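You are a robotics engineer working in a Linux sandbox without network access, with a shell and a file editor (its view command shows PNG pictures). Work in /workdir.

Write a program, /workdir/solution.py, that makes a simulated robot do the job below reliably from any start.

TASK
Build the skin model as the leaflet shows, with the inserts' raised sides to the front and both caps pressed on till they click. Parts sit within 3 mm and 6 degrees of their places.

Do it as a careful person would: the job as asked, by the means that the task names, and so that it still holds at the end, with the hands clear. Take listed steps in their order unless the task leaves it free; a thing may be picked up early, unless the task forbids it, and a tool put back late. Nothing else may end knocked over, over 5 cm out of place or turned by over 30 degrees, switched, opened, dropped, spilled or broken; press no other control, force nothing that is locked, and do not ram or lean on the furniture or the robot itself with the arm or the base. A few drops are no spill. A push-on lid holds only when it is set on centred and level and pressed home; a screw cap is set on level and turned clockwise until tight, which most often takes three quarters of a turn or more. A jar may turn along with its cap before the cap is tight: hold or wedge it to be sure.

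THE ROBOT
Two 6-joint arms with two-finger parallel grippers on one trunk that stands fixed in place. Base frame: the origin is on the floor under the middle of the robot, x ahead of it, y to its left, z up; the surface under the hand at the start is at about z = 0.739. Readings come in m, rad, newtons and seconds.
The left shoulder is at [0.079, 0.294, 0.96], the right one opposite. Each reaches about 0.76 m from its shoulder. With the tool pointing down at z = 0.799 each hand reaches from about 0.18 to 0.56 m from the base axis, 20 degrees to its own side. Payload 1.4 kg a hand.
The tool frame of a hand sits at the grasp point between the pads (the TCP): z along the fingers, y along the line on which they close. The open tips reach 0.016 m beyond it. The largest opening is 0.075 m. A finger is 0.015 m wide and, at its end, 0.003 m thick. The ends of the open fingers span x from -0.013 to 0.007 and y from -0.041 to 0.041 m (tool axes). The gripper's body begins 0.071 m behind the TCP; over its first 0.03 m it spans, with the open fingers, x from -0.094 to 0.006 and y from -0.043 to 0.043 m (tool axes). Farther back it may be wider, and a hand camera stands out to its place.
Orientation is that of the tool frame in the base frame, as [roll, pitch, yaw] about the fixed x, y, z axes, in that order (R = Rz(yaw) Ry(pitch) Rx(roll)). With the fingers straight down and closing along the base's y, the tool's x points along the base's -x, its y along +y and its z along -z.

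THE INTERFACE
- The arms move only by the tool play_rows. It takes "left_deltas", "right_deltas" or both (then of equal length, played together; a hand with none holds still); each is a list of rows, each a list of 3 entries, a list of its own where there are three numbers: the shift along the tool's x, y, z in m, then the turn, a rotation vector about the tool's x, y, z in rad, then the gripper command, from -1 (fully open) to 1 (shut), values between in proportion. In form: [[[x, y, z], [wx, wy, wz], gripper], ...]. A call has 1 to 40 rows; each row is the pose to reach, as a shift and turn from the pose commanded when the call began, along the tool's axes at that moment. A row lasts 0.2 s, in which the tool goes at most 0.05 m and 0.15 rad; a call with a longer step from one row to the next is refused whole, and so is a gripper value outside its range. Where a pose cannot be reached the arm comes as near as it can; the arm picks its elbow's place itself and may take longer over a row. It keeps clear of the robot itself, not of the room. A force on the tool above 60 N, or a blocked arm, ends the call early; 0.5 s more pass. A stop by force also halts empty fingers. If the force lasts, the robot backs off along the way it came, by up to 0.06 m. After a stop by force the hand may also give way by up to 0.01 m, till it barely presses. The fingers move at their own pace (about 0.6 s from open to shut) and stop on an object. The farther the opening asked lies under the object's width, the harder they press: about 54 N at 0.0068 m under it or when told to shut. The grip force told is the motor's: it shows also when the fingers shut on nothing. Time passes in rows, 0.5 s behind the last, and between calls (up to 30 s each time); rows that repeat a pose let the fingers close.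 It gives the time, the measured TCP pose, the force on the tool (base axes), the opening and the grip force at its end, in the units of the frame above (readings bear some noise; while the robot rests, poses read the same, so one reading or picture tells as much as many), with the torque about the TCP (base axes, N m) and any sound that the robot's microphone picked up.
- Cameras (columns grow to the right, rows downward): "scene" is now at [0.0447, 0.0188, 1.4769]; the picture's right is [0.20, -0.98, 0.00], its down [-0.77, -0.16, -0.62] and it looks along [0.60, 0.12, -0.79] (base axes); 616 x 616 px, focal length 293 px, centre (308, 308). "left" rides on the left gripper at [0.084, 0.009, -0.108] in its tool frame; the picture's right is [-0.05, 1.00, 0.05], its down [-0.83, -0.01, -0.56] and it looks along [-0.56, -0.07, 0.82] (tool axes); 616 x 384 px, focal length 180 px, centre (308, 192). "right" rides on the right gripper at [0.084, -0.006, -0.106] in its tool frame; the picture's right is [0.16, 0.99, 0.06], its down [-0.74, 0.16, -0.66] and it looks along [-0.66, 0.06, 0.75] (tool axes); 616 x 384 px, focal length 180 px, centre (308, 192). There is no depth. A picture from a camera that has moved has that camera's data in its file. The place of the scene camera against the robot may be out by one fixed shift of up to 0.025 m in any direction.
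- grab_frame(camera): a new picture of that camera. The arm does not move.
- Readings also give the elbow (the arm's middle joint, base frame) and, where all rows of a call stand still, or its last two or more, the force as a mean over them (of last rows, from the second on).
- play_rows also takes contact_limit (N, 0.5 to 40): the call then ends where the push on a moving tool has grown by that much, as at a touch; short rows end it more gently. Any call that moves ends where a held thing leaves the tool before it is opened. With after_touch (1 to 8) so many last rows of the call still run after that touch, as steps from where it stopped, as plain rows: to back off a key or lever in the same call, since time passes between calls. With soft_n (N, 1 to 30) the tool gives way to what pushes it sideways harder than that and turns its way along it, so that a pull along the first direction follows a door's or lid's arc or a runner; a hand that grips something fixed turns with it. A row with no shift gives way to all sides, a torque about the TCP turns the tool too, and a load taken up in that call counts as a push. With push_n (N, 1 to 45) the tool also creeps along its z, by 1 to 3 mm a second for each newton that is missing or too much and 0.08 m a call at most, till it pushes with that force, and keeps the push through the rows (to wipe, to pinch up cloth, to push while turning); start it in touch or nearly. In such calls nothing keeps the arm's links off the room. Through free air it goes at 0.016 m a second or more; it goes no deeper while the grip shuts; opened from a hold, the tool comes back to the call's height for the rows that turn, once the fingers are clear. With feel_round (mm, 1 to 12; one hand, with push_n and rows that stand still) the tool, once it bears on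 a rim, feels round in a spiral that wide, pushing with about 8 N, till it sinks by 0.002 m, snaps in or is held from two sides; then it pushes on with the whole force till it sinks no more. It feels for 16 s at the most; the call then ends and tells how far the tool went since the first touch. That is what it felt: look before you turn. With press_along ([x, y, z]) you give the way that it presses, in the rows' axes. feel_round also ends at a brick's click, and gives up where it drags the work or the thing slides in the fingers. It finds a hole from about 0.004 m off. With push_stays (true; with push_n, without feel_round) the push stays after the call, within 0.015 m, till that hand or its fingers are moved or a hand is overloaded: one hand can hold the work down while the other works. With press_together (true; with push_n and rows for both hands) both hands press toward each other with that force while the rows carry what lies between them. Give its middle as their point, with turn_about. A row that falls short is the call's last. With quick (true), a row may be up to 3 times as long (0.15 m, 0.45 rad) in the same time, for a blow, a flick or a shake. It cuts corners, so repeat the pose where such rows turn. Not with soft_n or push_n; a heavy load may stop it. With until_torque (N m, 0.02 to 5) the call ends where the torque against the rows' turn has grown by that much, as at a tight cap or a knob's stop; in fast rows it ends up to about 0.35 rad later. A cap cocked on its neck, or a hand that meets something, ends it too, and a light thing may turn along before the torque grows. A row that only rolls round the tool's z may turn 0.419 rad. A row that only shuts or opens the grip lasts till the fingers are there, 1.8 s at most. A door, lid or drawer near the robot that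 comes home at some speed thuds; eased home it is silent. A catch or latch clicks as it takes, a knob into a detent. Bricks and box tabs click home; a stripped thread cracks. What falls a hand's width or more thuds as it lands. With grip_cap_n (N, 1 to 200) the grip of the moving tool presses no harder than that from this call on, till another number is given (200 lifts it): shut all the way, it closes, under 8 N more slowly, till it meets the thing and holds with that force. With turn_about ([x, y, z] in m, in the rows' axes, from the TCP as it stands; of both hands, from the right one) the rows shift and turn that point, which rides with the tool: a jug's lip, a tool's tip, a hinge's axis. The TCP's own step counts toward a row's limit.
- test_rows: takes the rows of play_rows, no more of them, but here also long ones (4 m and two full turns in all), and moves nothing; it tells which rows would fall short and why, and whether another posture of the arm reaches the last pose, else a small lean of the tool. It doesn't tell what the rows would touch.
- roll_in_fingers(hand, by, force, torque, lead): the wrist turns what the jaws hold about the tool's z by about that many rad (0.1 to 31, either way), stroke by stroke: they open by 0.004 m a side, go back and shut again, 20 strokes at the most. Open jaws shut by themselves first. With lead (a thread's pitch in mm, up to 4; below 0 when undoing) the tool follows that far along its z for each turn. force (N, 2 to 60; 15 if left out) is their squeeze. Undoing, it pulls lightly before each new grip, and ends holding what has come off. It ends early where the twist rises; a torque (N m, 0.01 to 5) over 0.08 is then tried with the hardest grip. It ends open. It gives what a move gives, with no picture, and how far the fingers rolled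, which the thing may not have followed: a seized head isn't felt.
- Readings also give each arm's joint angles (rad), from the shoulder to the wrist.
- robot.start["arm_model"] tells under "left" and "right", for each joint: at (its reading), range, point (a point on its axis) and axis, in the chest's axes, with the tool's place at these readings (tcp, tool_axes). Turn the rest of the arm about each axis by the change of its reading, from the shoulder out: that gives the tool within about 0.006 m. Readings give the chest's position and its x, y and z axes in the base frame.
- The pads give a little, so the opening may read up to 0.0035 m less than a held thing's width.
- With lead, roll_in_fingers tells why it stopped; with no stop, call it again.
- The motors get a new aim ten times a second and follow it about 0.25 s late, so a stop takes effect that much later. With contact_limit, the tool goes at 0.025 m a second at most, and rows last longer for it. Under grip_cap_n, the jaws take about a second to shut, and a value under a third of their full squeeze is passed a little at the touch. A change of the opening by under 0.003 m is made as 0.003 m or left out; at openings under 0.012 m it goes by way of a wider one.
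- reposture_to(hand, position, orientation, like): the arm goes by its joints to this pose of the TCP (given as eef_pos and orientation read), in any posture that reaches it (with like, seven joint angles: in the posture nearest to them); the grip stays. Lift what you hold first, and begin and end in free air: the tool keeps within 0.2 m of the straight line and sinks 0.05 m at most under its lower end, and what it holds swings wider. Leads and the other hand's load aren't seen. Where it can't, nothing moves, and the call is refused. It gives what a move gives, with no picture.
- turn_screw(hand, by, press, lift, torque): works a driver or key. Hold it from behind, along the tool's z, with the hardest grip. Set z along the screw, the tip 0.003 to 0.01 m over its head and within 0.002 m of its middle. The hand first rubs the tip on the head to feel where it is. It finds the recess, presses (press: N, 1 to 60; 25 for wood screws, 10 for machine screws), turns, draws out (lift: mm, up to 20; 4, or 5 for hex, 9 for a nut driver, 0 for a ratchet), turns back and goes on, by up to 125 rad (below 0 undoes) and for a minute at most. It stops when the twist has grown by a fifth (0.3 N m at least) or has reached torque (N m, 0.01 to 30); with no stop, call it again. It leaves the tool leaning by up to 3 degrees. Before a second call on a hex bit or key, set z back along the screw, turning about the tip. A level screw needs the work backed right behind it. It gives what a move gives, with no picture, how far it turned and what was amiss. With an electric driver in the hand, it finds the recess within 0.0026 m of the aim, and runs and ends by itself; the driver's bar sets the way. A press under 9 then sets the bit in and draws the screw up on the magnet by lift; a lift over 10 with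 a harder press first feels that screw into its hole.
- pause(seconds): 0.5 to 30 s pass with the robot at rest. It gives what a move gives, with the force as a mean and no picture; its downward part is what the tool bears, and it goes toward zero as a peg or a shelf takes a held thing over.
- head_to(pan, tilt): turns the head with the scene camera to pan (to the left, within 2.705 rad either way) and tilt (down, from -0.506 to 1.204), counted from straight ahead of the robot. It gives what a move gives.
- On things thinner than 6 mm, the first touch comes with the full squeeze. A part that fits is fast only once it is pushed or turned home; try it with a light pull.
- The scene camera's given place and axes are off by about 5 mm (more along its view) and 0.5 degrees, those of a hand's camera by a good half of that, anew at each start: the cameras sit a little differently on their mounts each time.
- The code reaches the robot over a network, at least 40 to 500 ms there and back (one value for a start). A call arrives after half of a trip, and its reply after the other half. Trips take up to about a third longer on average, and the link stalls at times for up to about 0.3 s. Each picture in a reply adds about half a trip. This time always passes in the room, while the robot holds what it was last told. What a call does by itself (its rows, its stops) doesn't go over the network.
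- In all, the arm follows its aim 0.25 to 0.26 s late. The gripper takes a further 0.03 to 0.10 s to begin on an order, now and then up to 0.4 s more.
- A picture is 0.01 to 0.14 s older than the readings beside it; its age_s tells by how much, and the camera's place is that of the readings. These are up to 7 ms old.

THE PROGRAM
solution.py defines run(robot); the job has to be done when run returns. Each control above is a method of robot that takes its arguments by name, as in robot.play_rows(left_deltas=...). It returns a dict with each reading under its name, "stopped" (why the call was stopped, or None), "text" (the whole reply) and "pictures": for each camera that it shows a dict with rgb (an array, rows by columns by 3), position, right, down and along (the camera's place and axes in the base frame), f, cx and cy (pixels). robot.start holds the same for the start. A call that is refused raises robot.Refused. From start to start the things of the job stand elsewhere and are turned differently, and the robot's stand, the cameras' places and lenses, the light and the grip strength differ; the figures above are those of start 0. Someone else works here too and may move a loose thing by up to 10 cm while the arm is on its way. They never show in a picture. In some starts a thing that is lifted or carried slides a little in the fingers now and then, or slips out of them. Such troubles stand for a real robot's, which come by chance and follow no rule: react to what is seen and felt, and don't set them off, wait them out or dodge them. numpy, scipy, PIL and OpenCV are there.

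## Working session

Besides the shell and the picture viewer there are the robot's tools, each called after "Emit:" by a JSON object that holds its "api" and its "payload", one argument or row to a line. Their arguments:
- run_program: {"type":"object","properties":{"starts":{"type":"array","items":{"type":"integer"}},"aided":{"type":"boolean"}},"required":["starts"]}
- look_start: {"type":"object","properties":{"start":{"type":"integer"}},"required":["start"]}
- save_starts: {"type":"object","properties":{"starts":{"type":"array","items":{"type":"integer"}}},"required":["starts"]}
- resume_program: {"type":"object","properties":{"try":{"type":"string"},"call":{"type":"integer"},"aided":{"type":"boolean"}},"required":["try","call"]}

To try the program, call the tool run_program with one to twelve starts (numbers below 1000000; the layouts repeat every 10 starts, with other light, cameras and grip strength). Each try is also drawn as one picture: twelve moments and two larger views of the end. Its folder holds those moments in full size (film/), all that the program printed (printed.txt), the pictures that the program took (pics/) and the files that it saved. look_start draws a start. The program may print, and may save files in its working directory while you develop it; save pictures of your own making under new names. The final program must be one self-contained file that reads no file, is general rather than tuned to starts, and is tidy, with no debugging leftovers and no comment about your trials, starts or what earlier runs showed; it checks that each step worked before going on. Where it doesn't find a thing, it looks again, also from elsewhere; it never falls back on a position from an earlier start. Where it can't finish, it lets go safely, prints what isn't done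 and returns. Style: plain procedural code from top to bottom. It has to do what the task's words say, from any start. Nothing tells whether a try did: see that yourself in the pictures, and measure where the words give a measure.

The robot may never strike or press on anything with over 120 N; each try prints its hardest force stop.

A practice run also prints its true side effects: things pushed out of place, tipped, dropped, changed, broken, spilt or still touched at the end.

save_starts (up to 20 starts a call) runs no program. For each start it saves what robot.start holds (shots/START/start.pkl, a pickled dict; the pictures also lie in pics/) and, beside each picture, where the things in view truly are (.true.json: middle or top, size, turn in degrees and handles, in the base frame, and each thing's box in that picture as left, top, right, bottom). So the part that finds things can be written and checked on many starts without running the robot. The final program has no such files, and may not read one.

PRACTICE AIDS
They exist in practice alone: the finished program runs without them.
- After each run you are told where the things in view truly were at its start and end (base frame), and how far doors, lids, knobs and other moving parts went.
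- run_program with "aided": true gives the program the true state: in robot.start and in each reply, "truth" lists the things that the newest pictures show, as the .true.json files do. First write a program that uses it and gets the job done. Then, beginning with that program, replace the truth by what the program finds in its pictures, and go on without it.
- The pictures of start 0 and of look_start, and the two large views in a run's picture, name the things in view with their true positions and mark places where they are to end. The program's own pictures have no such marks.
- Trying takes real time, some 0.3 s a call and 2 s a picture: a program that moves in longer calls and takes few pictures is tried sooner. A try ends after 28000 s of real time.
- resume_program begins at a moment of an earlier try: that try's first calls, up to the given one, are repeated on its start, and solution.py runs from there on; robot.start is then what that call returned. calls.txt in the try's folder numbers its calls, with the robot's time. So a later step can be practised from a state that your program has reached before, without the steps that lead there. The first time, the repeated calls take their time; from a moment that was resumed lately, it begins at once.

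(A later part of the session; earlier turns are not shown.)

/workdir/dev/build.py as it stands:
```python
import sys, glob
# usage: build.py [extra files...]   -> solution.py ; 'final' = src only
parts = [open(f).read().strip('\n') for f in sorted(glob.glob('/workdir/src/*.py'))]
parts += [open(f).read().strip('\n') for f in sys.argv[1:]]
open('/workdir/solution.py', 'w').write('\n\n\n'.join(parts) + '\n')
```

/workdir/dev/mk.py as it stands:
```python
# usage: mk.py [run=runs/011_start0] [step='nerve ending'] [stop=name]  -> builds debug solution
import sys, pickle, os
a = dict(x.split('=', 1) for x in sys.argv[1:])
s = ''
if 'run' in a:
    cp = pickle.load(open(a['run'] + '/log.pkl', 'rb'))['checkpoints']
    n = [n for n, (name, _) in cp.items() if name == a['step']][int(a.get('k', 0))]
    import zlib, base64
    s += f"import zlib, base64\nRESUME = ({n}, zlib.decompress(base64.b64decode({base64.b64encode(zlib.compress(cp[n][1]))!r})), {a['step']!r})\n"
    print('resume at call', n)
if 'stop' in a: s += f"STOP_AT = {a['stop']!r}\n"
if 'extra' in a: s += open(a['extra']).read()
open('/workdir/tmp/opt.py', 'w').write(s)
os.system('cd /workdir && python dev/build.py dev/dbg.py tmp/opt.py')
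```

Emit:
{"api": "run_program", "payload": {
  "starts": [60,61,62,63,64,65,66,67,68,69],
  "aided": true
}}

```text
start 60: the program ran to its end; ended at 797 s after 378 calls; force stops 0; side effects: none; picture: runs/025_start60/film.png
truly, at the start (base frame, m): skin model stand middle [0.517, 0.113, 0.803], turned -83.0 degrees; muscle layer middle [0.471, 0.369, 0.752], turned -90.0 degrees; fat layer middle [0.555, 0.368, 0.757], turned -92.0 degrees; dermis layer middle [0.64, 0.367, 0.763], turned -90.0 degrees; epidermis layer middle [0.625, -0.178, 0.75], turned -91.0 degrees; hair follicle insert middle [0.54, -0.104, 0.782], turned -86.0 degrees; oil gland insert middle [0.461, -0.254, 0.761], turned -93.0 degrees; sweat gland insert middle [0.461, -0.154, 0.761], turned -93.0 degrees; hair follicle insert middle [0.541, -0.253, 0.782], turned -91.0 degrees; nerve ending insert middle [0.461, -0.205, 0.761], turned -92.0 degrees; mole cap middle [0.54, -0.154, 0.751], turned -90.0 degrees; pimple cap middle [0.541, -0.204, 0.751], turned -90.0 degrees; blue plug middle [0.42, -0.415, 0.745], turned 82.0 degrees; blue plug middle [0.421, -0.389, 0.745], turned 83.0 degrees; yellow plug middle [0.445, -0.432, 0.745], turned -71.0 degrees; yellow plug middle [0.447, -0.373, 0.745], turned 84.0 degrees
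truly, at the end (base frame, m): skin model stand middle [0.338, 0.02, 0.803], turned -90.0 degrees; muscle layer middle [0.339, 0.019, 0.767], turned -90.0 degrees; fat layer middle [0.339, 0.02, 0.79], turned -90.0 degrees; dermis layer middle [0.339, 0.019, 0.825], turned -90.0 degrees; epidermis layer middle [0.339, 0.02, 0.852], turned -90.0 degrees; hair follicle insert middle [0.323, 0.077, 0.848], turned -90.0 degrees; oil gland insert middle [0.323, 0.048, 0.827], turned -90.0 degrees; sweat gland insert middle [0.323, 0.019, 0.827], turned -87.0 degrees; hair follicle insert middle [0.323, -0.01, 0.848], turned -90.0 degrees; nerve ending insert middle [0.324, -0.039, 0.827], turned -91.0 degrees; mole cap middle [0.35, 0.063, 0.867], turned -55.0 degrees; pimple cap middle [0.35, -0.024, 0.867], turned -60.0 degrees; blue plug middle [0.42, -0.415, 0.745], turned 82.0 degrees; blue plug middle [0.421, -0.389, 0.745], turned 83.0 degrees; yellow plug middle [0.445, -0.432, 0.745], turned -71.0 degrees; red plug middle [0.469, -0.448, 0.745], turned -79.0 degrees
MB 368 cpu 48 looks 138 ['378 ## The skin model is built.']

start 61: the program ran to its end; ended at 771 s after 375 calls; force stops 0; side effects: none; picture: runs/025_start61/film.png
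truly, at the start (base frame, m): skin model stand middle [0.557, 0.004, 0.81], turned -101.0 degrees; muscle layer middle [0.49, 0.319, 0.759], turned -86.0 degrees; fat layer middle [0.573, 0.323, 0.765], turned -88.0 degrees; dermis layer middle [0.656, 0.327, 0.771], turned -87.0 degrees; epidermis layer middle [0.633, -0.25, 0.757], turned -92.0 degrees; hair follicle insert middle [0.55, -0.17, 0.79], turned -87.0 degrees; oil gland insert middle [0.471, -0.329, 0.769], turned -94.0 degrees; sweat gland insert middle [0.472, -0.222, 0.769], turned -93.0 degrees; hair follicle insert middle [0.549, -0.329, 0.79], turned -91.0 degrees; nerve ending insert middle [0.471, -0.276, 0.769], turned -92.0 degrees; mole cap middle [0.55, -0.223, 0.758], turned -90.0 degrees; pimple cap middle [0.549, -0.276, 0.758], turned -90.0 degrees; blue plug middle [0.428, -0.503, 0.753], turned 82.0 degrees; blue plug middle [0.429, -0.477, 0.753], turned 84.0 degrees; yellow plug middle [0.453, -0.519, 0.753], turned -71.0 degrees; yellow plug middle [0.454, -0.461, 0.753], turned 84.0 degrees
truly, at the end (base frame, m): skin model stand middle [0.34, 0.017, 0.81], turned -91.0 degrees; muscle layer middle [0.34, 0.016, 0.774], turned -91.0 degrees; fat layer middle [0.341, 0.017, 0.797], turned -91.0 degrees; dermis layer middle [0.34, 0.017, 0.831], turned -90.0 degrees; epidermis layer middle [0.34, 0.017, 0.858], turned -91.0 degrees; hair follicle insert middle [0.325, 0.074, 0.854], turned -90.0 degrees; oil gland insert middle [0.325, 0.046, 0.833], turned -89.0 degrees; sweat gland insert middle [0.325, 0.017, 0.833], turned -90.0 degrees; hair follicle insert middle [0.325, -0.012, 0.854], turned -90.0 degrees; nerve ending insert middle [0.325, -0.04, 0.833], turned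 -90.0 degrees; mole cap middle [0.352, 0.059, 0.872], turned -48.0 degrees; pimple cap middle [0.351, -0.026, 0.872], turned -49.0 degrees; blue plug middle [0.428, -0.503, 0.753], turned 82.0 degrees; blue plug middle [0.429, -0.477, 0.753], turned 84.0 degrees; yellow plug middle [0.453, -0.519, 0.753], turned -71.0 degrees; yellow plug middle [0.454, -0.461, 0.753], turned 84.0 degrees
truly, parts that move: ring light dimmer dial turns from 0 (shut) to 180 (open) degrees: 180 at the start, 180 to 180 on the way, 180 at the end
MB 356 cpu 42 looks 135 ['375 ## The skin model is built.']

start 62: the program ran to its end; ended at 749 s after 355 calls; force stops 0; side effects: none; picture: runs/025_start62/film.png
truly, at the start (base frame, m): skin model stand middle [0.472, 0.072, 0.798], turned -103.0 degrees; muscle layer middle [0.465, 0.352, 0.748], turned -82.0 degrees; fat layer middle [0.548, 0.361, 0.753], turned -84.0 degrees; dermis layer middle [0.631, 0.371, 0.759], turned -83.0 degrees; epidermis layer middle [0.592, -0.225, 0.746], turned -97.0 degrees; hair follicle insert middle [0.516, -0.142, 0.778], turned -92.0 degrees; oil gland insert middle [0.423, -0.283, 0.757], turned -99.0 degrees; sweat gland insert middle [0.433, -0.183, 0.757], turned -99.0 degrees; hair follicle insert middle [0.501, -0.291, 0.778], turned -97.0 degrees; nerve ending insert middle [0.428, -0.233, 0.757], turned -98.0 degrees; mole cap middle [0.511, -0.191, 0.747], turned -96.0 degrees; pimple cap middle [0.506, -0.241, 0.747], turned -96.0 degrees; blue plug middle [0.392, -0.446, 0.742], turned 82.0 degrees; blue plug middle [0.393, -0.42, 0.742], turned 83.0 degrees; yellow plug middle [0.416, -0.464, 0.742], turned -73.0 degrees; yellow plug middle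 [0.419, -0.406, 0.742], turned 84.0 degrees
truly, at the end (base frame, m): skin model stand middle [0.349, 0.054, 0.798], turned -91.0 degrees; muscle layer middle [0.349, 0.053, 0.763], turned -91.0 degrees; fat layer middle [0.349, 0.054, 0.785], turned -90.0 degrees; dermis layer middle [0.349, 0.053, 0.82], turned -90.0 degrees; epidermis layer middle [0.348, 0.054, 0.846], turned -91.0 degrees; hair follicle insert middle [0.334, 0.025, 0.842], turned -90.0 degrees; oil gland insert middle [0.334, 0.081, 0.821], turned -89.0 degrees; sweat gland insert middle [0.334, 0.052, 0.821], turned -90.0 degrees; hair follicle insert middle [0.333, 0.11, 0.842], turned -90.0 degrees; nerve ending insert middle [0.335, -0.004, 0.821], turned -89.0 degrees; mole cap middle [0.361, 0.096, 0.861], turned -54.0 degrees; pimple cap middle [0.36, 0.011, 0.861], turned -57.0 degrees; blue plug middle [0.392, -0.446, 0.742], turned 82.0 degrees; blue plug middle [0.393, -0.42, 0.742], turned 83.0 degrees; yellow plug middle [0.416, -0.464, 0.742], turned -73.0 degrees; red plug middle [0.44, -0.481, 0.742], turned -87.0 degrees
MB 377 cpu 41 looks 128 ['355 ## The skin model is built.']

start 63: the program ran to its end; ended at 721 s after 330 calls; force stops 0; side effects: none; picture: runs/025_start63/film.png
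truly, at the start (base frame, m): skin model stand middle [0.486, 0.006, 0.805], turned -101.0 degrees; muscle layer middle [0.5, 0.316, 0.753], turned -81.0 degrees; fat layer middle [0.582, 0.328, 0.759], turned -83.0 degrees; dermis layer middle [0.663, 0.34, 0.765], turned -81.0 degrees; epidermis layer middle [0.617, -0.264, 0.751], turned -94.0 degrees; hair follicle insert middle [0.537, -0.187, 0.784], turned -89.0 degrees; oil gland insert middle [0.455, -0.334, 0.762], turned -95.0 degrees; sweat gland insert middle [0.458, -0.233, 0.762], turned -95.0 degrees; hair follicle insert middle [0.532, -0.336, 0.784], turned -93.0 degrees; nerve ending insert middle [0.456, -0.284, 0.762], turned -94.0 degrees; mole cap middle [0.536, -0.236, 0.752], turned -92.0 degrees; pimple cap middle [0.534, -0.287, 0.752], turned -92.0 degrees; blue plug middle [0.405, -0.489, 0.747], turned 80.0 degrees; blue plug middle [0.406, -0.463, 0.747], turned 81.0 degrees; yellow plug middle [0.429, -0.507, 0.747], turned -72.0 degrees; yellow plug middle [0.432, -0.449, 0.747], turned 82.0 degrees
truly, at the end (base frame, m): skin model stand middle [0.334, 0.011, 0.805], turned -91.0 degrees; muscle layer middle [0.333, 0.011, 0.769], turned -91.0 degrees; fat layer middle [0.334, 0.012, 0.792], turned -91.0 degrees; dermis layer middle [0.333, 0.012, 0.828], turned -91.0 degrees; epidermis layer middle [0.333, 0.011, 0.855], turned -91.0 degrees; hair follicle insert middle [0.318, 0.071, 0.851], turned -90.0 degrees; oil gland insert middle [0.317, 0.042, 0.829], turned -90.0 degrees; sweat gland insert middle [0.317, 0.012, 0.829], turned -91.0 degrees; hair follicle insert middle [0.317, -0.018, 0.851], turned -89.0 degrees; nerve ending insert middle [0.317, -0.047, 0.829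], turned -90.0 degrees; mole cap middle [0.346, 0.055, 0.87], turned -52.0 degrees; pimple cap middle [0.345, -0.033, 0.87], turned -50.0 degrees; blue plug middle [0.405, -0.489, 0.747], turned 80.0 degrees; blue plug middle [0.406, -0.463, 0.747], turned 81.0 degrees; yellow plug middle [0.429, -0.507, 0.747], turned -72.0 degrees; yellow plug middle [0.432, -0.449, 0.747], turned 82.0 degrees
truly, parts that move: ring light dimmer dial turns from 0 (shut) to 180 (open) degrees: 0 at the start, 0 to 0 on the way, 0 at the end
MB 354 cpu 37 looks 118 ['330 ## The skin model is built.']

start 64: the program ran to its end; ended at 773 s after 387 calls; force stops 0; side effects: none; picture: runs/025_start64/film.png
truly, at the start (base frame, m): skin model stand middle [0.414, 0.107, 0.811], turned -65.0 degrees; muscle layer middle [0.388, 0.42, 0.759], turned -93.0 degrees; fat layer middle [0.471, 0.414, 0.765], turned -95.0 degrees; dermis layer middle [0.554, 0.409, 0.771], turned -93.0 degrees; epidermis layer middle [0.604, -0.148, 0.757], turned -78.0 degrees; hair follicle insert middle [0.506, -0.093, 0.79], turned -73.0 degrees; oil gland insert middle [0.465, -0.26, 0.769], turned -80.0 degrees; sweat gland insert middle [0.441, -0.161, 0.769], turned -80.0 degrees; hair follicle insert middle [0.541, -0.242, 0.79], turned -78.0 degrees; nerve ending insert middle [0.453, -0.211, 0.769], turned -79.0 degrees; mole cap middle [0.517, -0.143, 0.758], turned -77.0 degrees; pimple cap middle [0.529, -0.193, 0.758], turned -77.0 degrees; blue plug middle [0.446, -0.425, 0.753], turned 88.0 degrees; blue plug middle [0.443, -0.399, 0.753], turned 57.0 degrees; yellow plug middle [0.473, -0.438, 0.753], turned -55.0 degrees; yellow plug middle [0.466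, -0.38, 0.753], turned 90.0 degrees
truly, at the end (base frame, m): skin model stand middle [0.347, 0.063, 0.811], turned -90.0 degrees; muscle layer middle [0.348, 0.064, 0.775], turned -90.0 degrees; fat layer middle [0.348, 0.064, 0.798], turned -90.0 degrees; dermis layer middle [0.347, 0.064, 0.833], turned -90.0 degrees; epidermis layer middle [0.347, 0.063, 0.86], turned -90.0 degrees; hair follicle insert middle [0.331, 0.123, 0.856], turned -90.0 degrees; oil gland insert middle [0.332, 0.093, 0.835], turned -89.0 degrees; sweat gland insert middle [0.332, 0.064, 0.835], turned -90.0 degrees; hair follicle insert middle [0.332, 0.035, 0.856], turned -89.0 degrees; nerve ending insert middle [0.332, 0.006, 0.835], turned -90.0 degrees; mole cap middle [0.359, 0.107, 0.876], turned -44.0 degrees; pimple cap middle [0.359, 0.019, 0.876], turned -42.0 degrees; blue plug middle [0.446, -0.425, 0.753], turned 88.0 degrees; blue plug middle [0.443, -0.399, 0.753], turned 57.0 degrees; yellow plug middle [0.473, -0.438, 0.753], turned -55.0 degrees; layer tray middle [0.471, 0.414, 0.752], turned -94.0 degrees
MB 373 cpu 50 looks 145 ['387 ## The skin model is built.']

start 65: the program ran to its end; ended at 777 s after 377 calls; force stops 0; side effects: none; picture: runs/025_start65/film.png
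truly, at the start (base frame, m): skin model stand middle [0.482, 0.072, 0.813], turned -114.0 degrees; muscle layer middle [0.494, 0.387, 0.761], turned -99.0 degrees; fat layer middle [0.572, 0.372, 0.767], turned -101.0 degrees; dermis layer middle [0.651, 0.358, 0.773], turned -100.0 degrees; epidermis layer middle [0.581, -0.212, 0.759], turned -100.0 degrees; hair follicle insert middle [0.514, -0.122, 0.793], turned -95.0 degrees; oil gland insert middle [0.415, -0.266, 0.771], turned -102.0 degrees; sweat gland insert middle [0.432, -0.162, 0.771], turned -102.0 degrees; hair follicle insert middle [0.49, -0.278, 0.793], turned -100.0 degrees; nerve ending insert middle [0.423, -0.215, 0.771], turned -101.0 degrees; mole cap middle [0.506, -0.174, 0.76], turned -99.0 degrees; pimple cap middle [0.498, -0.226, 0.76], turned -99.0 degrees; blue plug middle [0.365, -0.426, 0.755], turned 77.0 degrees; blue plug middle [0.369, -0.4, 0.755], turned 79.0 degrees; yellow plug middle [0.389, -0.445, 0.755], turned -73.0 degrees; red plug middle [0.412, -0.464, 0.755], turned -88.0 degrees
truly, at the end (base frame, m): skin model stand middle [0.319, 0.029, 0.813], turned -90.0 degrees; muscle layer middle [0.32, 0.029, 0.777], turned -89.0 degrees; fat layer middle [0.32, 0.029, 0.8], turned -89.0 degrees; dermis layer middle [0.319, 0.028, 0.836], turned -90.0 degrees; epidermis layer middle [0.32, 0.029, 0.863], turned -90.0 degrees; hair follicle insert middle [0.303, 0.087, 0.859], turned -90.0 degrees; oil gland insert middle [0.303, 0.057, 0.837], turned -90.0 degrees; sweat gland insert middle [0.304, 0.028, 0.837], turned -90.0 degrees; hair follicle insert middle [0.303, -0.001, 0.859], turned -90.0 degrees; nerve ending insert middle [0.304, -0.03, 0.837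], turned -90.0 degrees; mole cap middle [0.331, 0.073, 0.878], turned -62.0 degrees; pimple cap middle [0.332, -0.015, 0.878], turned -56.0 degrees; blue plug middle [0.365, -0.426, 0.755], turned 77.0 degrees; yellow plug middle [0.389, -0.445, 0.755], turned -73.0 degrees; blue plug middle [0.369, -0.4, 0.755], turned 79.0 degrees; red plug middle [0.412, -0.464, 0.755], turned -88.0 degrees
MB 371 cpu 41 looks 123 ['327 pimple is not where it was.', '377 ## The skin model is built.']

start 66: the program ran to its end; ended at 805 s after 363 calls; force stops 0; side effects: none; picture: runs/025_start66/film.png
truly, at the start (base frame, m): skin model stand middle [0.468, 0.135, 0.803], turned -82.0 degrees; muscle layer middle [0.424, 0.409, 0.754], turned -80.0 degrees; fat layer middle [0.506, 0.423, 0.759], turned -82.0 degrees; dermis layer middle [0.587, 0.436, 0.765], turned -80.0 degrees; epidermis layer middle [0.619, -0.151, 0.752], turned -88.0 degrees; hair follicle insert middle [0.531, -0.077, 0.783], turned -83.0 degrees; oil gland insert middle [0.464, -0.24, 0.763], turned -90.0 degrees; sweat gland insert middle [0.458, -0.134, 0.763], turned -89.0 degrees; hair follicle insert middle [0.542, -0.235, 0.783], turned -87.0 degrees; nerve ending insert middle [0.461, -0.188, 0.763], turned -88.0 degrees; mole cap middle [0.535, -0.129, 0.753], turned -86.0 degrees; pimple cap middle [0.538, -0.183, 0.753], turned -86.0 degrees; blue plug middle [0.457, -0.401, 0.748], turned 89.0 degrees; blue plug middle [0.455, -0.375, 0.748], turned 91.0 degrees; yellow plug middle [0.483, -0.415, 0.748], turned -65.0 degrees; yellow plug middle [0.478, -0.357, 0.748], turned 92.0 degrees
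truly, at the end (base frame, m): skin model stand middle [0.318, 0.017, 0.803], turned -91.0 degrees; muscle layer middle [0.318, 0.017, 0.768], turned -91.0 degrees; fat layer middle [0.318, 0.017, 0.791], turned -91.0 degrees; dermis layer middle [0.318, 0.017, 0.824], turned -91.0 degrees; epidermis layer middle [0.317, 0.017, 0.85], turned -91.0 degrees; hair follicle insert middle [0.304, -0.01, 0.846], turned -91.0 degrees; oil gland insert middle [0.304, 0.045, 0.826], turned -91.0 degrees; sweat gland insert middle [0.303, 0.017, 0.826], turned -91.0 degrees; hair follicle insert middle [0.304, 0.073, 0.846], turned -91.0 degrees; nerve ending insert middle [0.303, -0.038, 0.826], turned -93.0 degrees; mole cap middle [0.33, 0.058, 0.865], turned -53.0 degrees; pimple cap middle [0.328, -0.025, 0.865], turned -49.0 degrees; blue plug middle [0.457, -0.401, 0.748], turned 89.0 degrees; blue plug middle [0.455, -0.375, 0.748], turned 91.0 degrees; layer tray middle [0.505, 0.422, 0.747], turned -81.0 degrees; yellow plug middle [0.483, -0.415, 0.748], turned -65.0 degrees
MB 365 cpu 37 looks 114 ['363 ## The skin model is built.']

start 67: the program ran to its end; ended at 649 s after 319 calls; force stops 0; side effects: none; picture: runs/025_start67/film.png
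truly, at the start (base frame, m): skin model stand middle [0.478, 0.12, 0.799], turned -117.0 degrees; muscle layer middle [0.437, 0.399, 0.747], turned -93.0 degrees; fat layer middle [0.518, 0.393, 0.753], turned -95.0 degrees; dermis layer middle [0.599, 0.388, 0.759], turned -93.0 degrees; epidermis layer middle [0.577, -0.178, 0.745], turned -93.0 degrees; hair follicle insert middle [0.498, -0.1, 0.778], turned -88.0 degrees; oil gland insert middle [0.417, -0.249, 0.757], turned -95.0 degrees; sweat gland insert middle [0.42, -0.148, 0.757], turned -95.0 degrees; hair follicle insert middle [0.494, -0.251, 0.778], turned -93.0 degrees; nerve ending insert middle [0.419, -0.199, 0.757], turned -94.0 degrees; mole cap middle [0.497, -0.15, 0.746], turned -92.0 degrees; pimple cap middle [0.495, -0.201, 0.746], turned -92.0 degrees; blue plug middle [0.375, -0.406, 0.741], turned -77.0 degrees; blue plug middle [0.376, -0.38, 0.741], turned -82.0 degrees; yellow plug middle [0.4, -0.423, 0.741], turned -69.0 degrees; red plug middle [0.425, -0.44, 0.741], turned -86.0 degrees
truly, at the end (base frame, m): skin model stand middle [0.347, 0.079, 0.799], turned -89.0 degrees; muscle layer middle [0.347, 0.079, 0.763], turned -89.0 degrees; fat layer middle [0.348, 0.079, 0.786], turned -89.0 degrees; dermis layer middle [0.347, 0.079, 0.821], turned -89.0 degrees; epidermis layer middle [0.347, 0.078, 0.848], turned -89.0 degrees; hair follicle insert middle [0.332, 0.05, 0.844], turned -89.0 degrees; oil gland insert middle [0.331, 0.109, 0.823], turned -89.0 degrees; sweat gland insert middle [0.332, 0.079, 0.823], turned -89.0 degrees; hair follicle insert middle [0.331, 0.137, 0.844], turned -89.0 degrees; nerve ending insert middle [0.332, 0.021, 0.823], turned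 -90.0 degrees; mole cap middle [0.359, 0.122, 0.863], turned -52.0 degrees; pimple cap middle [0.36, 0.035, 0.863], turned -56.0 degrees; blue plug middle [0.375, -0.406, 0.741], turned -77.0 degrees; yellow plug middle [0.4, -0.423, 0.741], turned -69.0 degrees; blue plug middle [0.376, -0.38, 0.741], turned -82.0 degrees; red plug middle [0.425, -0.44, 0.741], turned -86.0 degrees
MB 367 cpu 36 looks 113 ['319 ## The skin model is built.']

start 68: the program ran to its end; ended at 777 s after 371 calls; force stops 0; side effects: none; picture: runs/025_start68/film.png
truly, at the start (base frame, m): skin model stand middle [0.514, 0.04, 0.799], turned -88.0 degrees; muscle layer middle [0.512, 0.312, 0.749], turned -93.0 degrees; fat layer middle [0.593, 0.306, 0.755], turned -95.0 degrees; dermis layer middle [0.675, 0.301, 0.76], turned -93.0 degrees; epidermis layer middle [0.666, -0.272, 0.747], turned -94.0 degrees; hair follicle insert middle [0.588, -0.193, 0.779], turned -89.0 degrees; oil gland insert middle [0.504, -0.338, 0.758], turned -96.0 degrees; sweat gland insert middle [0.509, -0.239, 0.758], turned -96.0 degrees; hair follicle insert middle [0.581, -0.342, 0.779], turned -94.0 degrees; nerve ending insert middle [0.506, -0.289, 0.758], turned -95.0 degrees; mole cap middle [0.586, -0.243, 0.748], turned -93.0 degrees; pimple cap middle [0.583, -0.293, 0.748], turned -93.0 degrees; blue plug middle [0.469, -0.489, 0.743], turned 82.0 degrees; blue plug middle [0.469, -0.515, 0.743], turned 81.0 degrees; yellow plug middle [0.495, -0.473, 0.743], turned 83.0 degrees; yellow plug middle [0.494, -0.532, 0.743], turned -65.0 degrees
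truly, at the end (base frame, m): skin model stand middle [0.339, 0.02, 0.799], turned -90.0 degrees; muscle layer middle [0.339, 0.02, 0.764], turned -90.0 degrees; fat layer middle [0.34, 0.02, 0.786], turned -90.0 degrees; dermis layer middle [0.339, 0.02, 0.82], turned -90.0 degrees; epidermis layer middle [0.339, 0.02, 0.846], turned -90.0 degrees; hair follicle insert middle [0.325, 0.077, 0.842], turned -91.0 degrees; oil gland insert middle [0.324, 0.049, 0.822], turned -90.0 degrees; sweat gland insert middle [0.324, 0.021, 0.822], turned -90.0 degrees; hair follicle insert middle [0.324, -0.007, 0.842], turned -90.0 degrees; nerve ending insert middle [0.324, -0.035, 0.822], turned -90.0 degrees; mole cap middle [0.35, 0.061, 0.861], turned -67.0 degrees; pimple cap middle [0.35, -0.022, 0.861], turned -34.0 degrees; blue plug middle [0.469, -0.515, 0.743], turned 81.0 degrees; blue plug middle [0.469, -0.489, 0.743], turned 82.0 degrees; yellow plug middle [0.494, -0.532, 0.743], turned -65.0 degrees; yellow plug middle [0.495, -0.473, 0.743], turned 83.0 degrees
truly, parts that move: ring light dimmer dial turns from 0 (shut) to 180 (open) degrees: 180 at the start, 180 to 180 on the way, 180 at the end
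MB 351 cpu 42 looks 135 ['371 ## The skin model is built.']

start 69: the program ran to its end; ended at 817 s after 386 calls; force stops 0; side effects: none; picture: runs/025_start69/film.png
truly, at the start (base frame, m): skin model stand middle [0.479, 0.059, 0.793], turned -62.0 degrees; muscle layer middle [0.483, 0.336, 0.743], turned -84.0 degrees; fat layer middle [0.565, 0.343, 0.749], turned -86.0 degrees; dermis layer middle [0.647, 0.35, 0.755], turned -85.0 degrees; epidermis layer middle [0.642, -0.181, 0.742], turned -85.0 degrees; hair follicle insert middle [0.552, -0.113, 0.773], turned -80.0 degrees; oil gland insert middle [0.492, -0.275, 0.752], turned -87.0 degrees; sweat gland insert middle [0.481, -0.173, 0.752], turned -87.0 degrees; hair follicle insert middle [0.569, -0.266, 0.773], turned -85.0 degrees; nerve ending insert middle [0.487, -0.224, 0.752], turned -86.0 degrees; mole cap middle [0.558, -0.164, 0.742], turned -84.0 degrees; pimple cap middle [0.563, -0.216, 0.742], turned -84.0 degrees; blue plug middle [0.478, -0.437, 0.737], turned 86.0 degrees; blue plug middle [0.476, -0.411, 0.737], turned 87.0 degrees; yellow plug middle [0.504, -0.451, 0.737], turned -61.0 degrees; yellow plug middle [0.5, -0.393, 0.737], turned 88.0 degrees
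truly, at the end (base frame, m): skin model stand middle [0.377, 0.072, 0.793], turned -91.0 degrees; muscle layer middle [0.377, 0.072, 0.758], turned -91.0 degrees; fat layer middle [0.377, 0.073, 0.78], turned -90.0 degrees; dermis layer middle [0.376, 0.073, 0.814], turned -91.0 degrees; epidermis layer middle [0.377, 0.072, 0.84], turned -90.0 degrees; hair follicle insert middle [0.362, 0.128, 0.836], turned -91.0 degrees; oil gland insert middle [0.362, 0.101, 0.816], turned -90.0 degrees; sweat gland insert middle [0.362, 0.073, 0.816], turned -91.0 degrees; hair follicle insert middle [0.361, 0.045, 0.836], turned -91.0 degrees; nerve ending insert middle [0.36, 0.017, 0.816], turned -91.0 degrees; mole cap middle [0.389, 0.114, 0.855], turned -34.0 degrees; pimple cap middle [0.388, 0.03, 0.855], turned -32.0 degrees; blue plug middle [0.478, -0.437, 0.737], turned 86.0 degrees; blue plug middle [0.476, -0.411, 0.737], turned 87.0 degrees; yellow plug middle [0.504, -0.451, 0.737], turned -61.0 degrees; yellow plug middle [0.5, -0.393, 0.737], turned 88.0 degrees
MB 351 cpu 42 looks 127 ['386 ## The skin model is built.']
```

View /workdir/runs/025_start69/film.png

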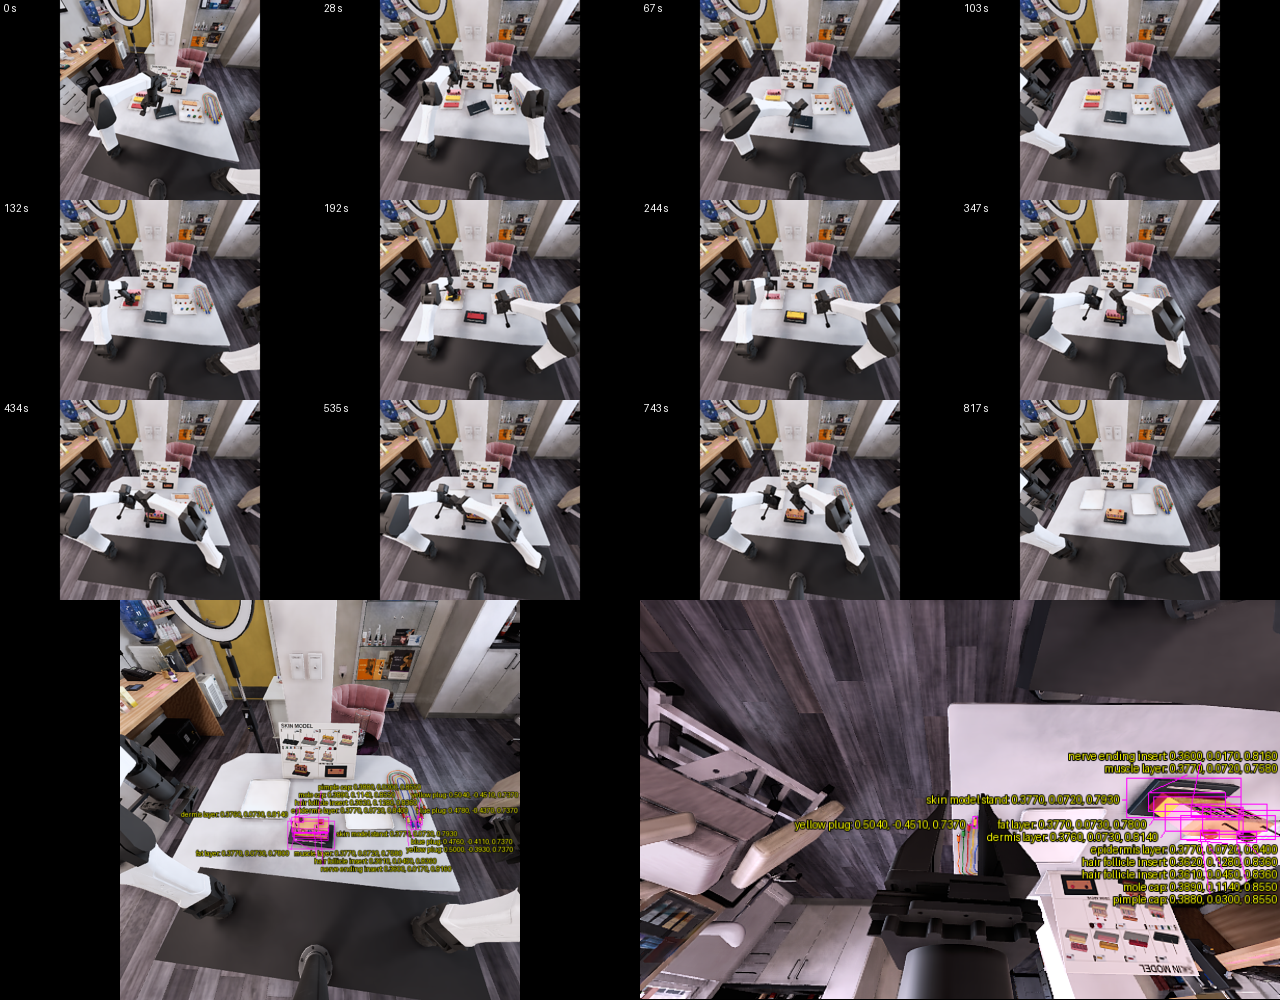

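```bash
cd /workdir && cp -r src bak/src_025 && ./py dev/ev.py runs/025* | cut -c1-700
```

```text
025_start60 pecks [1, 1, 1, 1, 1, 1, 1, 1, 1, 1, 1] looks [16, 9, 19, 11, 9, 11, 11, 10, 15, 13, 11]
   10 moved stand [62. -5. 0.] 2.0; 25l held stand [-0.4 0.5 6.7] [-1.3 -2.9 -1.2]; 74r held fat [-2.4 0. -0.6] [-0.3 0.2 0.4]; 77l held fat [2.3 0.1 0.6] [-0.1 -0.2 -0.3]; 95 moved dermis [-45. -1. 0.] 0.0; 106l held dermi [0.2 2. 3.5] [-0.3 -4.1 8.3]; 111r held dermi [-6. -1.6 -1.4] [ 1.4 -0.5 0.5]; 114l held dermi [3.8 1.4 4.3] [-1.1 -3.2 -0.5]; 283 moved epidermis [-46. 1. 0.] 0.0; 332l held mole [ 0.3 -0. 2.2] [ 0.2 -0.2 -0. ]
025_start61 pecks [1, 1, 1, 1, 1, 1, 1, 1, 3, 1, 1] looks [17, 11, 15, 11, 13, 9, 11, 10, 11, 11, 13]
   23r held stand [ 0.5 -1.2 0.8] [-1. -1.6 -2.7]; 51l held muscl [ 0.4 -0. 2.7] [-0. -3. -0.]; 100 moved dermis [-73. -3. 0.] 0.0; 187l held sweat [-1.1 -0. -2.4] [ 0. -0.8 -0.1]; 280 moved epidermis [-57. 1. 0.] 0.0; 280 moved mole [-8. 0. 0.] 0.0; 280 moved pimple [-8. 0. 0.] 0.0; 288 moved mole [-4. 1. 0.] 1.0; 288 moved pimple [-4. 0. 0.] 1.0
025_start62 pecks [1, 1, 1, 1, 1, 1, 1, 1, 1, 1, 1] looks [15, 9, 15, 9, 9, 9, 15, 11, 11, 13, 9]
   93 moved dermis [-27. -3. 0.] 0.0; 100 moved dermis [-12. -1. 0.] 0.0; 108l held dermi [ 0.2 -0.3 -2.6] [-0. -0.1 -0.2]
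025_start63 pecks [1, 1, 1, 1, 1, 1, 1, 1, 1, 1, 1] looks [15, 11, 11, 10, 11, 10, 9, 9, 11, 9, 9]
   41r held muscl [ 3.1 -0. -0.5] [-0.2 1.2 -0.1]; 44l held muscl [-3.2 0. 0.8] [ 0.1 -1.1 0. ]; 69r held fat [-2.1 0.2 -0.9] [-1. 0.2 0.5]; 72l held fat [2.1 0.2 0.9] [ 0.2 -0.2 -0.4]; 94 moved dermis [-68. -7. 0.] 0.0; 253 moved epidermis [-50. -2. 0.] 0.0; 253 moved pimple [-5. 1. 0.] 0.0; 262 moved mole [-6. 0. 0.] 1.0; 262 moved pimple [-5. 0. 0.] 2.0
025_start64 pecks [1, 1, 2, 1, 1, 1, 1, 1, 1, 1, 1] looks [15, 15, 15, 15, 13, 9, 13, 11, 13, 12, 11]
   262 moved mole [-29. -64. 0.] -8.0; 294 moved epidermis [-48. -13. 0.] 0.0; 304 moved pimple [-5. -2. 0.] 0.0; 338l held mole [-1.9 -0. 2.7] [0.2 0.1 0. ]; 344r held mole [-0.5 0. -2.2] [ 0. -0.5 -0. ]
025_start65 pecks [1, 1, 1, 1, 1, 1, 1, 1, 1, 1, 1] looks [13, 13, 11, 9, 9, 9, 9, 9, 15, 10, 13]
   22l held stand [-11.1 -0.3 8.4] [-3.2 -6.3 -4.8]; 72r held fat [-2.4 0.2 -1.1] [-0.7 0.2 0.5]; 75l held fat [2.3 0.1 1. ] [-0. -0.2 -0.3]; 97 moved dermis [-86. 13. 0.] 0.0; 114l held dermi [ 1.6 -0.1 3. ] [0. 3.3 0.4]; 188l held oil g [-1.3 -0.1 -3.7] [ 0.1 -0.6 -0.1]; 288l held mole [-0.4 0.1 3.4] [0. 0.1 0.1]; 327 moved pimple [ 60. -64. 0.] -1.0
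025_start66 pecks [1, 1, 1, 1, 1, 1, 1, 1, 1, 1, 1] looks [13, 11, 11, 9, 9, 9, 9, 9, 11, 10, 10]
   93 moved dermis [-19. -4. 0.] 0.0; 199r held right [-1.5 -0. 2.5] [-0.2 1.3 0. ]; 245 moved epidermis [-62. -4. 0.] 0.0; 245 moved mole [-13. -1. 0.] 3.0; 245 moved pimple [-14. 0. 0.] 5.0; 256r held epide [-3.8 0.1 1.2] [-0.4 -0.3 -0.6]; 280l held mole [-2.1 -0. 1.2] [ 0.2 -0.2 -0.1]
025_start67 pecks [1, 1, 1, 1, 1, 1, 1, 2, 1, 1, 1] looks [14, 11, 11, 9, 9, 9, 9, 9, 9, 9, 11]
   10 moved stand [70. -1. 0.] 0.0; 12 moved stand [ 7. -1. 0.] 0.0; 24l held stand [-8.9 -0.7 6.3] [-3.4 -4.4 -5.6]; 96l held dermi [-2.5 3.1 -1.2] [-1.7 0.5 10. ]; 157l held sweat [-2.3 -0.1 -2.7] [ 0. -1.3 -0.3]
025_start68 pecks [2, 1, 1, 1, 1, 1, 1, 1, 1, 1, 1] looks [17, 15, 11, 11, 11, 12, 9, 9, 15, 12, 10]
   21l held stand [-8.2 -0.2 5.3] [-2. -5. -3.4]; 50l held muscl [ 0.6 -0.1 2.6] [ 0.1 -2.5 -0.1]; 74 moved fat [-21. 1. 0.] 0.0; 114 moved dermis [-91. 3. 0.] -1.0; 122l held dermi [ 1.3 -1. 0. ] [ 0.2 -0. 4.6]; 282 moved epidermis [-98. 9. 0.] 0.0; 282 moved mole [-51. 4. 0.] -13.0; 282 moved pimple [-51. 1. 0.] 14.0; 291 moved mole [-7. 1. 0.] -4.0; 291 moved pimple [-7. 1. 0.] 1.0
025_start69 pecks [1, 1, 1, 1, 1, 1, 1, 1, 1, 1, 1] looks [16, 9, 15, 11, 9, 9, 9, 11, 13, 10, 12]
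   97 moved dermis [-62. -5. 0.] 0.0; 264 moved epidermis [-77. -8. 0.] 0.0; 264 moved mole [-29. -4. 0.] 11.0; 264 moved pimple [-29. -4. 0.] 13.0; 274 moved mole [-6. -1. 0.] 3.0; 274 moved pimple [-6. -1. 0.] 1.0
```

```bash
cd /workdir && cat src/a_geom.py src/b_parts.py src/c_arm.py; ./py dev/build.py; awk 'length > 120' solution.py | wc -l; ./py dev/mk.py
```

```text
"""Builds the skin model: layers onto the stand's pins, inserts into the dermis, caps on top.

One Kalman filter holds the poses of all parts together with the errors of the arms and cameras.
It is fed by fitting the parts' outlines to the pictures. One hand works while the other watches.
"""
from itertools import product
from types import SimpleNamespace

import cv2
import numpy as np
from scipy.spatial import ConvexHull
from scipy.spatial.transform import Rotation

MM = 0.001
DEG = np.pi / 180
UP = np.array([0., 0, 1])
HANDS = ('left', 'right')
OTHER = {'left': 'right', 'right': 'left'}
SIDE = {'left': 1, 'right': -1}


class Mishap(Exception):
    """A step did not work out."""


# ---------------------------------------------------------------- poses (4 x 4 matrices)

def turn(vector):
    return cv2.Rodrigues(np.array(vector, float))[0]


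def pose(place=(0, 0, 0), rotation=np.eye(3)):
    T = np.eye(4)
    T[:3, :3], T[:3, 3] = rotation, place
    return T


def shifted(x=0., y=0., z=0.):
    return pose((x, y, z))


def turned(x=0., y=0., z=0.):
    return pose(rotation=turn((x, y, z)))


def inverse(T):
    return pose(-T[:3, :3].T @ T[:3, 3], T[:3, :3].T)


def from_six(six):
    return pose(six[:3], turn(six[3:6]))


def to_six(T):
    return np.r_[T[:3, 3], Rotation.from_matrix(T[:3, :3]).as_rotvec()]


def apply(T, points):
    return np.asarray(points) @ T[:3, :3].T + T[:3, 3]


def adjoint(T):
    R, (x, y, z) = T[:3, :3], T[:3, 3]
    A = np.zeros((6, 6))
    A[:3, :3], A[3:, 3:], A[:3, 3:] = R, R, np.array([[0, -z, y], [z, 0, -x], [-y, x, 0]]) @ R
    return A


def norm(vectors):
    return np.linalg.norm(vectors, axis=-1)


def unit(vectors):
    return vectors / np.maximum(norm(vectors), 1e-12)[..., None]


def heading(T):
    return np.arctan2(T[1, 0], T[0, 0])


def tilt(T):
    return np.arccos(np.clip(T[2, 2], -1, 1))


def wrap(angle):
    return (angle + np.pi) % (2 * np.pi) - np.pi


def ramp(values):
    return np.clip(values, 0, 1)
# ---------------------------------------------------------------- the kit
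# Measures are in mm at the kit's nominal size. A part's frame sits in the middle of its underside,
# with x to the right as seen from the front, y to the back and z up.

LAYERS = ('muscle', 'fat', 'dermis', 'epidermis')
HAIRS = ('right hair', 'left hair')
INSERTS = ('nerve ending', 'sweat gland', 'oil gland') + HAIRS
CAPS = ('mole', 'pimple')
PARTS = ('stand',) + LAYERS + CAPS + INSERTS
STAGES = (('muscle',), ('fat',), ('dermis',), INSERTS, ('epidermis',), CAPS)

PINS = ((-45, 12), (45, 12))
PIN_TOP = 132
HAIR_TOP = 82
SEAT = {'muscle': (0, 0, 19.8), 'fat': (0, 0, 37.8), 'dermis': (0, 0, 67.8), 'epidermis': (0, 0, 109.8),
        'left hair': (-60, -15.8, 71.8), 'oil gland': (-30, -15.8, 71.8), 'sweat gland': (0, -15.8, 71.8),
        'right hair': (30, -15.8, 71.8), 'nerve ending': (60, -15.8, 71.8),
        'mole': (-45, 12, 123.8), 'pimple': (45, 12, 123.8)}
# Half length, half depth, height.
SIZE = {'stand': (110, 60, 19.8), 'muscle': (80, 26, 18), 'fat': (80, 26, 30), 'dermis': (80, 26, 42),
        'epidermis': (80, 26, 14), **dict.fromkeys(INSERTS, (10.8, 6.35, 37.2)),
        **dict.fromkeys(CAPS, (10.75, 10.75, 15.5))}
# Hue and its spread, then the ranges of saturation and of brightness.
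COLOUR = {'stand': (203, 180, 0, 1, 0, 0.45), 'muscle': (0, 16, 0.42, 1, 0.17, 1), 'fat': (52, 13, 0.35, 1, 0.3, 1),
          'dermis': (-2, 20, 0.14, 0.52, 0.25, 1), 'epidermis': (29, 12, 0.22, 0.68, 0.3, 1),
          'oil gland': (25, 16, 0.42, 1, 0.25, 1), 'sweat gland': (213, 22, 0.4, 1, 0.2, 1),
          'nerve ending': (125, 35, 0.28, 1, 0.15, 1), **dict.fromkeys(HAIRS, (35, 22, 0.13, 0.36, 0.25, 1)),
          'mole': (12, 25, 0.2, 1, 0, 0.38), 'pimple': (0, 15, 0.42, 1, 0.4, 1), 'fingers': (0, 180, 0, 1, 0, 0.35)}
# Points on a face that are lighter, and points that are darker: they tell which way round a part is.
FRONT = (0, -1, 0)
RING = np.array([(np.cos(angle), np.sin(angle), 0) for angle in np.arange(0, 360, 30) * DEG])
GLAND = (FRONT, [(-3.5, -7.3, 9.5), (3.5, -7.3, 9.5), (-8.5, -6.4, 28), (8.5, -6.4, 28)],
         [(-5, -6.4, 28), (5, -6.4, 28), (-8.5, -6.4, 9), (8.5, -6.4, 9)])
PATTERN = {'stand': (UP, [(x, -40, 20) for x in range(-60, 61, 10)], [(x, 40, 20) for x in range(-60, 61, 10)]),
           'oil gland': GLAND, 'sweat gland': GLAND,
           'nerve ending': (FRONT, [(-5.3, -7.3, 28.5), (5.3, -7.3, 28.5), (0, -7.3, 9)],
                            [(-5.3, -6.4, 9), (5.3, -6.4, 9), (8, -6.4, 20)]),
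           **dict.fromkeys(HAIRS, (FRONT, [(-7, -6.4, 17), (7, -6.4, 17)], [(-2.7, -7.3, 8.5), (2.7, -7.3, 8.5)])),
           **dict.fromkeys(CAPS, (-UP, np.r_[5.5 * RING, 7.5 * RING], np.r_[RING, RING])),
           **{name: (UP, [(x, -1, SIZE[name][2]) for x, _ in PINS], [(*pin, SIZE[name][2]) for pin in PINS])
              for name in LAYERS}}


def box(x0, x1, y0, y1, z0, z1):
    return np.array(list(product((x0, x1), (y0, y1), (z0, z1))), float)


def planes(points):
    return np.unique(ConvexHull(points).equations.round(7), axis=0)


def oblong(x, y):
    return [(-x, -y), (x, -y), (x, y), (-x, y)]


def circle(x, y, radius, corners=10):
    angles = np.arange(corners) * 2 * np.pi / corners
    return np.c_[x + radius * np.cos(angles), y + radius * np.sin(angles)]


def walls(plan, height, top=True, bottom=True, upright=True):
    """The edges of a prism, each as its two ends and the normals of its two faces."""
    starts = np.array(plan, float)
    ends = np.roll(starts, -1, 0)
    normals = np.c_[unit((ends - starts)[:, ::-1] * [1, -1]), np.zeros(len(starts))]
    edges = []
    for k, (p, q) in enumerate(zip(starts, ends)):
        edges += top * [[(*p, height), (*q, height), normals[k], UP]]
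        edges += bottom * [[(*p, 0), (*q, 0), normals[k], -UP]]
        edges += upright * [[(*p, 0), (*p, height), normals[k], normals[k - 1]]]
    return edges


def skin(block):
    """Points all over the faces of a block with eight corners."""
    corners = block.reshape(2, 2, 2, 3)
    counts = [int(norm(np.diff(corners, axis=k)).max() / (4.5 * MM)) + 2 for k in range(3)]
    grid = np.array(list(product(*[np.linspace(0, 1, count) for count in counts])))
    grid = grid[((grid == 0) | (grid == 1)).any(1)].T
    return np.einsum('an,bn,cn,abcx->nx', *np.stack([1 - grid, grid], 1), corners)


def make_shape(name):
    """Sharp edges, a rounded hull and upright rods for the cameras; solids and a skin for what is in the way."""
    x, y, height = SIZE[name]
    whole = box(-x, x, -y, y, 0, height)
    edges, hull, rods, solids = walls(oblong(x, y), height), [], [], [whole]
    if name == 'stand':
        ball = [(*p, 4.2 * np.sin(a)) for a in np.linspace(-1.5, 1.5, 9) for p in circle(0, 0, 4.2 * np.cos(a), 16)]
        hull = [corner + p for corner in box(4.2 - x, x - 4.2, 4.2 - y, y - 4.2, 7, height - 4.2) for p in ball]
        edges, solids = [], [box(2 - x, x - 2, 2 - y, y - 2, 5, height - 2)]
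        rods = [(*pin, height + 8, PIN_TOP - 5, 3) for pin in PINS]
    elif name in CAPS:
        rings = [(x, 0)] + [(x * np.cos(a), 7.5 + (height - 7.5) * np.sin(a)) for a in np.linspace(0, 1.5, 7)]
        hull = [(*p, z) for radius, z in rings for p in circle(0, 0, radius, 24)]
        edges, solids = [], [np.array([(*p, z) for r, z in ((10, 1), (10, 8), (6, 13)) for p in circle(0, 0, r)])]
    elif name in INSERTS:
        solids.append(box(-5, 5, -y - 4.5, -y, 6, 32))
        rods = [(0, 0, height + 2, HAIR_TOP - 7, 2.3)] * (name in HAIRS)
    elif name == 'dermis':
        slots = np.arange(-60, 61, 30)
        half = [(9, -y), (9, -22.9), (11.6, -22.9), (11.6, -8.6)]
        front = [(slot + dx, dy) for slot in slots for dx, dy in [(-a, b) for a, b in half] + half[::-1]]
        edges = walls(oblong(x, y)[:1] + front + oblong(x, y)[1:], height, bottom=False, upright=False)
        edges += walls(oblong(x, y), height, top=False)
        edges += [[(slot + 9 * s, -y, 4), (slot + 9 * s, -y, height), FRONT, (-s, 0, 0)]
                  for slot in slots for s in (-1, 1)]
        solids = [box(-x, x, -8.6, y, 0, height), box(-x, x, -y, y, 0, 4)]
        solids += [box(a, b, -y, back, 0, height) for width, back in ((11.6, y), (9, -22.9))
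                   for a, b in zip(np.r_[-x, slots + width], np.r_[slots - width, x])]
    if name in LAYERS:
        holes = [(*pin, 3.8) for pin in PINS] + [(*SEAT[hair][:2], 3.4) for hair in HAIRS if name == 'epidermis']
        for hole in holes:
            edges += walls(circle(*hole)[::-1], height, upright=False)
    posts = [box(a - r, a + r, b - r, b + r, height, top + 6) for a, b, _, top, r in rods]
    return SimpleNamespace(edges=np.array(edges, float).reshape(-1, 4, 3) * np.array([[MM], [MM], [1], [1]]),
                           hull=np.reshape(hull, (-1, 3)) * MM, rods=np.reshape(rods, (-1, 5)) * MM,
                           solids=[planes(solid * MM) for solid in solids], posts=[planes(post * MM) for post in posts],
                           corners=np.array(hull if name in CAPS else whole) * MM, middle=height / 2 * UP * MM,
                           skin=np.concatenate([skin(block * MM) for block in [whole] + posts]))


SHAPE = {name: make_shape(name) for name in PARTS}

# The gripper in the tool's frame. A finger's sections: x of its back and of its front, thickness, z.
FINGER = ((-7, 6, 2.5, 16), (-28, 7, 7, -15), (-78, 8, 28, -66))
FINGER_BLOCKS = [np.array([(x, y, z) for *xs, thick, z in FINGER[k:k + 2] for x in xs for y in (0, thick)]) * MM
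                 for k in (0, 1)]
# Each block with the share of the opening by which it moves sideways: fingers, body, wrist, camera.
GRIPPER = [(block * [1, side, 1], side / 2) for side in (-1, 1) for block in FINGER_BLOCKS] + [
    (box(-94, 7, -46, 46, -105, -66) * MM, 0), (box(-80, -8, -36, 36, -230, -105) * MM, 0),
    (box(65, 115, -28, 28, -150, -98) * MM, 0)]
GRIPPER_SOLIDS = [(planes(block), share) for block, share in GRIPPER]
GRIPPER_SKIN = [(skin(block), share) for block, share in GRIPPER]
BODY = np.concatenate([points for points, share in GRIPPER_SKIN if not share])
TIP = 16 * MM
PADS = shifted(z=TIP / 2)
WIDEST = 75 * MM
# The outline of the open fingers as their own camera sees it.
FINGER_RIM = np.array([(7, 59.6, -51.5), (7, 44, -14.5), (5, 39.5, 16.5), (-5.8, 37.5, 16.5), (-40.6, 37.5, -34.5)]) * MM
FINGER_FACES = ((0, 1, 0), (0, 1, 0), (-0.3, -0.1, 1), (-1, -0.1, 0.7))
SHAPE['fingers'] = SimpleNamespace(
    edges=np.array([np.array([p, q, out, (0.1, 0, -0.1)]) * [1, side, 1] for side in (-1, 1)
                    for p, q, out in zip(FINGER_RIM, FINGER_RIM[1:], FINGER_FACES)]), hull=[], rods=[])
# ---------------------------------------------------------------- the arms' geometry

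SHOULDER = {hand: np.array([0.06, 0.3 * SIDE[hand], 0.96]) for hand in HANDS}
JOINT_POINTS = np.array([(0, 0, 0), (0.02, 0, 0), (0.02, 0, 0.264), (0.265, 0, 0.324),
                         (0.339, 0, 0.324), (0.339, 0, 0.324)])
JOINT_AXES = np.eye(3)[[2, 1, 1, 1, 2, 0]]
JOINT_LOW = np.array([-2, -1.4, -1.03, -1.5, -1.5, -2.02])
JOINT_HIGH = np.array([2, 2, 1.4, 1.5, 1.5, 2.02])
OVERRUN = np.array([0.02, 0.02, 0.15, 0.02, 0.02, 0.02])
AHEAD = np.array([[0., 0, 1], [0, 1, 0], [-1, 0, 0]])
WRIST_TO_TOOL = np.array([0.044, 0, 0.1663])


def tool_at(hand, joints):
    """The tool's pose at these joint angles, and the twist of each joint."""
    T, twists = pose(SHOULDER[hand]), []
    for point, axis, angle in zip(JOINT_POINTS, JOINT_AXES, joints):
        twists.append(adjoint(T @ pose(point))[:, 3:] @ axis)
        T = T @ pose(point, turn(axis * angle)) @ pose(-point)
    return T @ pose(JOINT_POINTS[-1], AHEAD) @ pose(WRIST_TO_TOOL), np.array(twists).T


def joints_for(hand, T):
    x, y, z = apply(T, -WRIST_TO_TOOL) - SHOULDER[hand]
    swing = np.arctan2(y, x)
    wrist = turn((0, 0, -swing)) @ T[:3, :3] @ AHEAD.T
    droop = np.arctan2(-wrist[2, 0], wrist[0, 0])
    out, up = np.hypot(x, y) - 0.02 - 0.074 * np.cos(droop), z + 0.074 * np.sin(droop)
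    upper, fore = 0.264, np.hypot(0.245, 0.06)
    bend = np.arccos(np.clip((out ** 2 + up ** 2 - upper ** 2 - fore ** 2) / (2 * upper * fore), -1, 1))
    shoulder = np.arctan2(out, up) - np.arctan2(fore * np.sin(bend), upper + fore * np.cos(bend))
    elbow = bend - np.arctan2(0.245, 0.06)
    return np.array([swing, shoulder, elbow, droop - shoulder - elbow,
                     np.arcsin(np.clip(wrist[1, 0], -1, 1)), np.arctan2(-wrist[1, 2], wrist[1, 1])])


def pointing(tips, yaw, pitch):
    """The tool's pose with the fingertips here, facing toward yaw, the fingers tipped forward from straight down."""
    return pose(tips) @ turned(z=yaw) @ turned(y=np.pi - pitch) @ shifted(z=-TIP)
11
```

```bash
cd /workdir && ls t | head -50; ls runs | head -20; ls runs/001*/ runs/002*/ 2>/dev/null | head -30; df -h . | tail -1
```

```text
a.png
b.png
gal
r138.png
r156.png
r255.png
r91.png
002_start1
003_start0
004_start0
005_start0
005_start1
005_start5
005_start7
007_start28
008_start2
008_start28
009_start3
010_start0
011_start0
012_start0
013_start0
014_start0
015_start1
015_start2
015_start3
015_start4
runs/002_start1/:
pics
/dev/vda        252G  7.9G   74G  10% /
```

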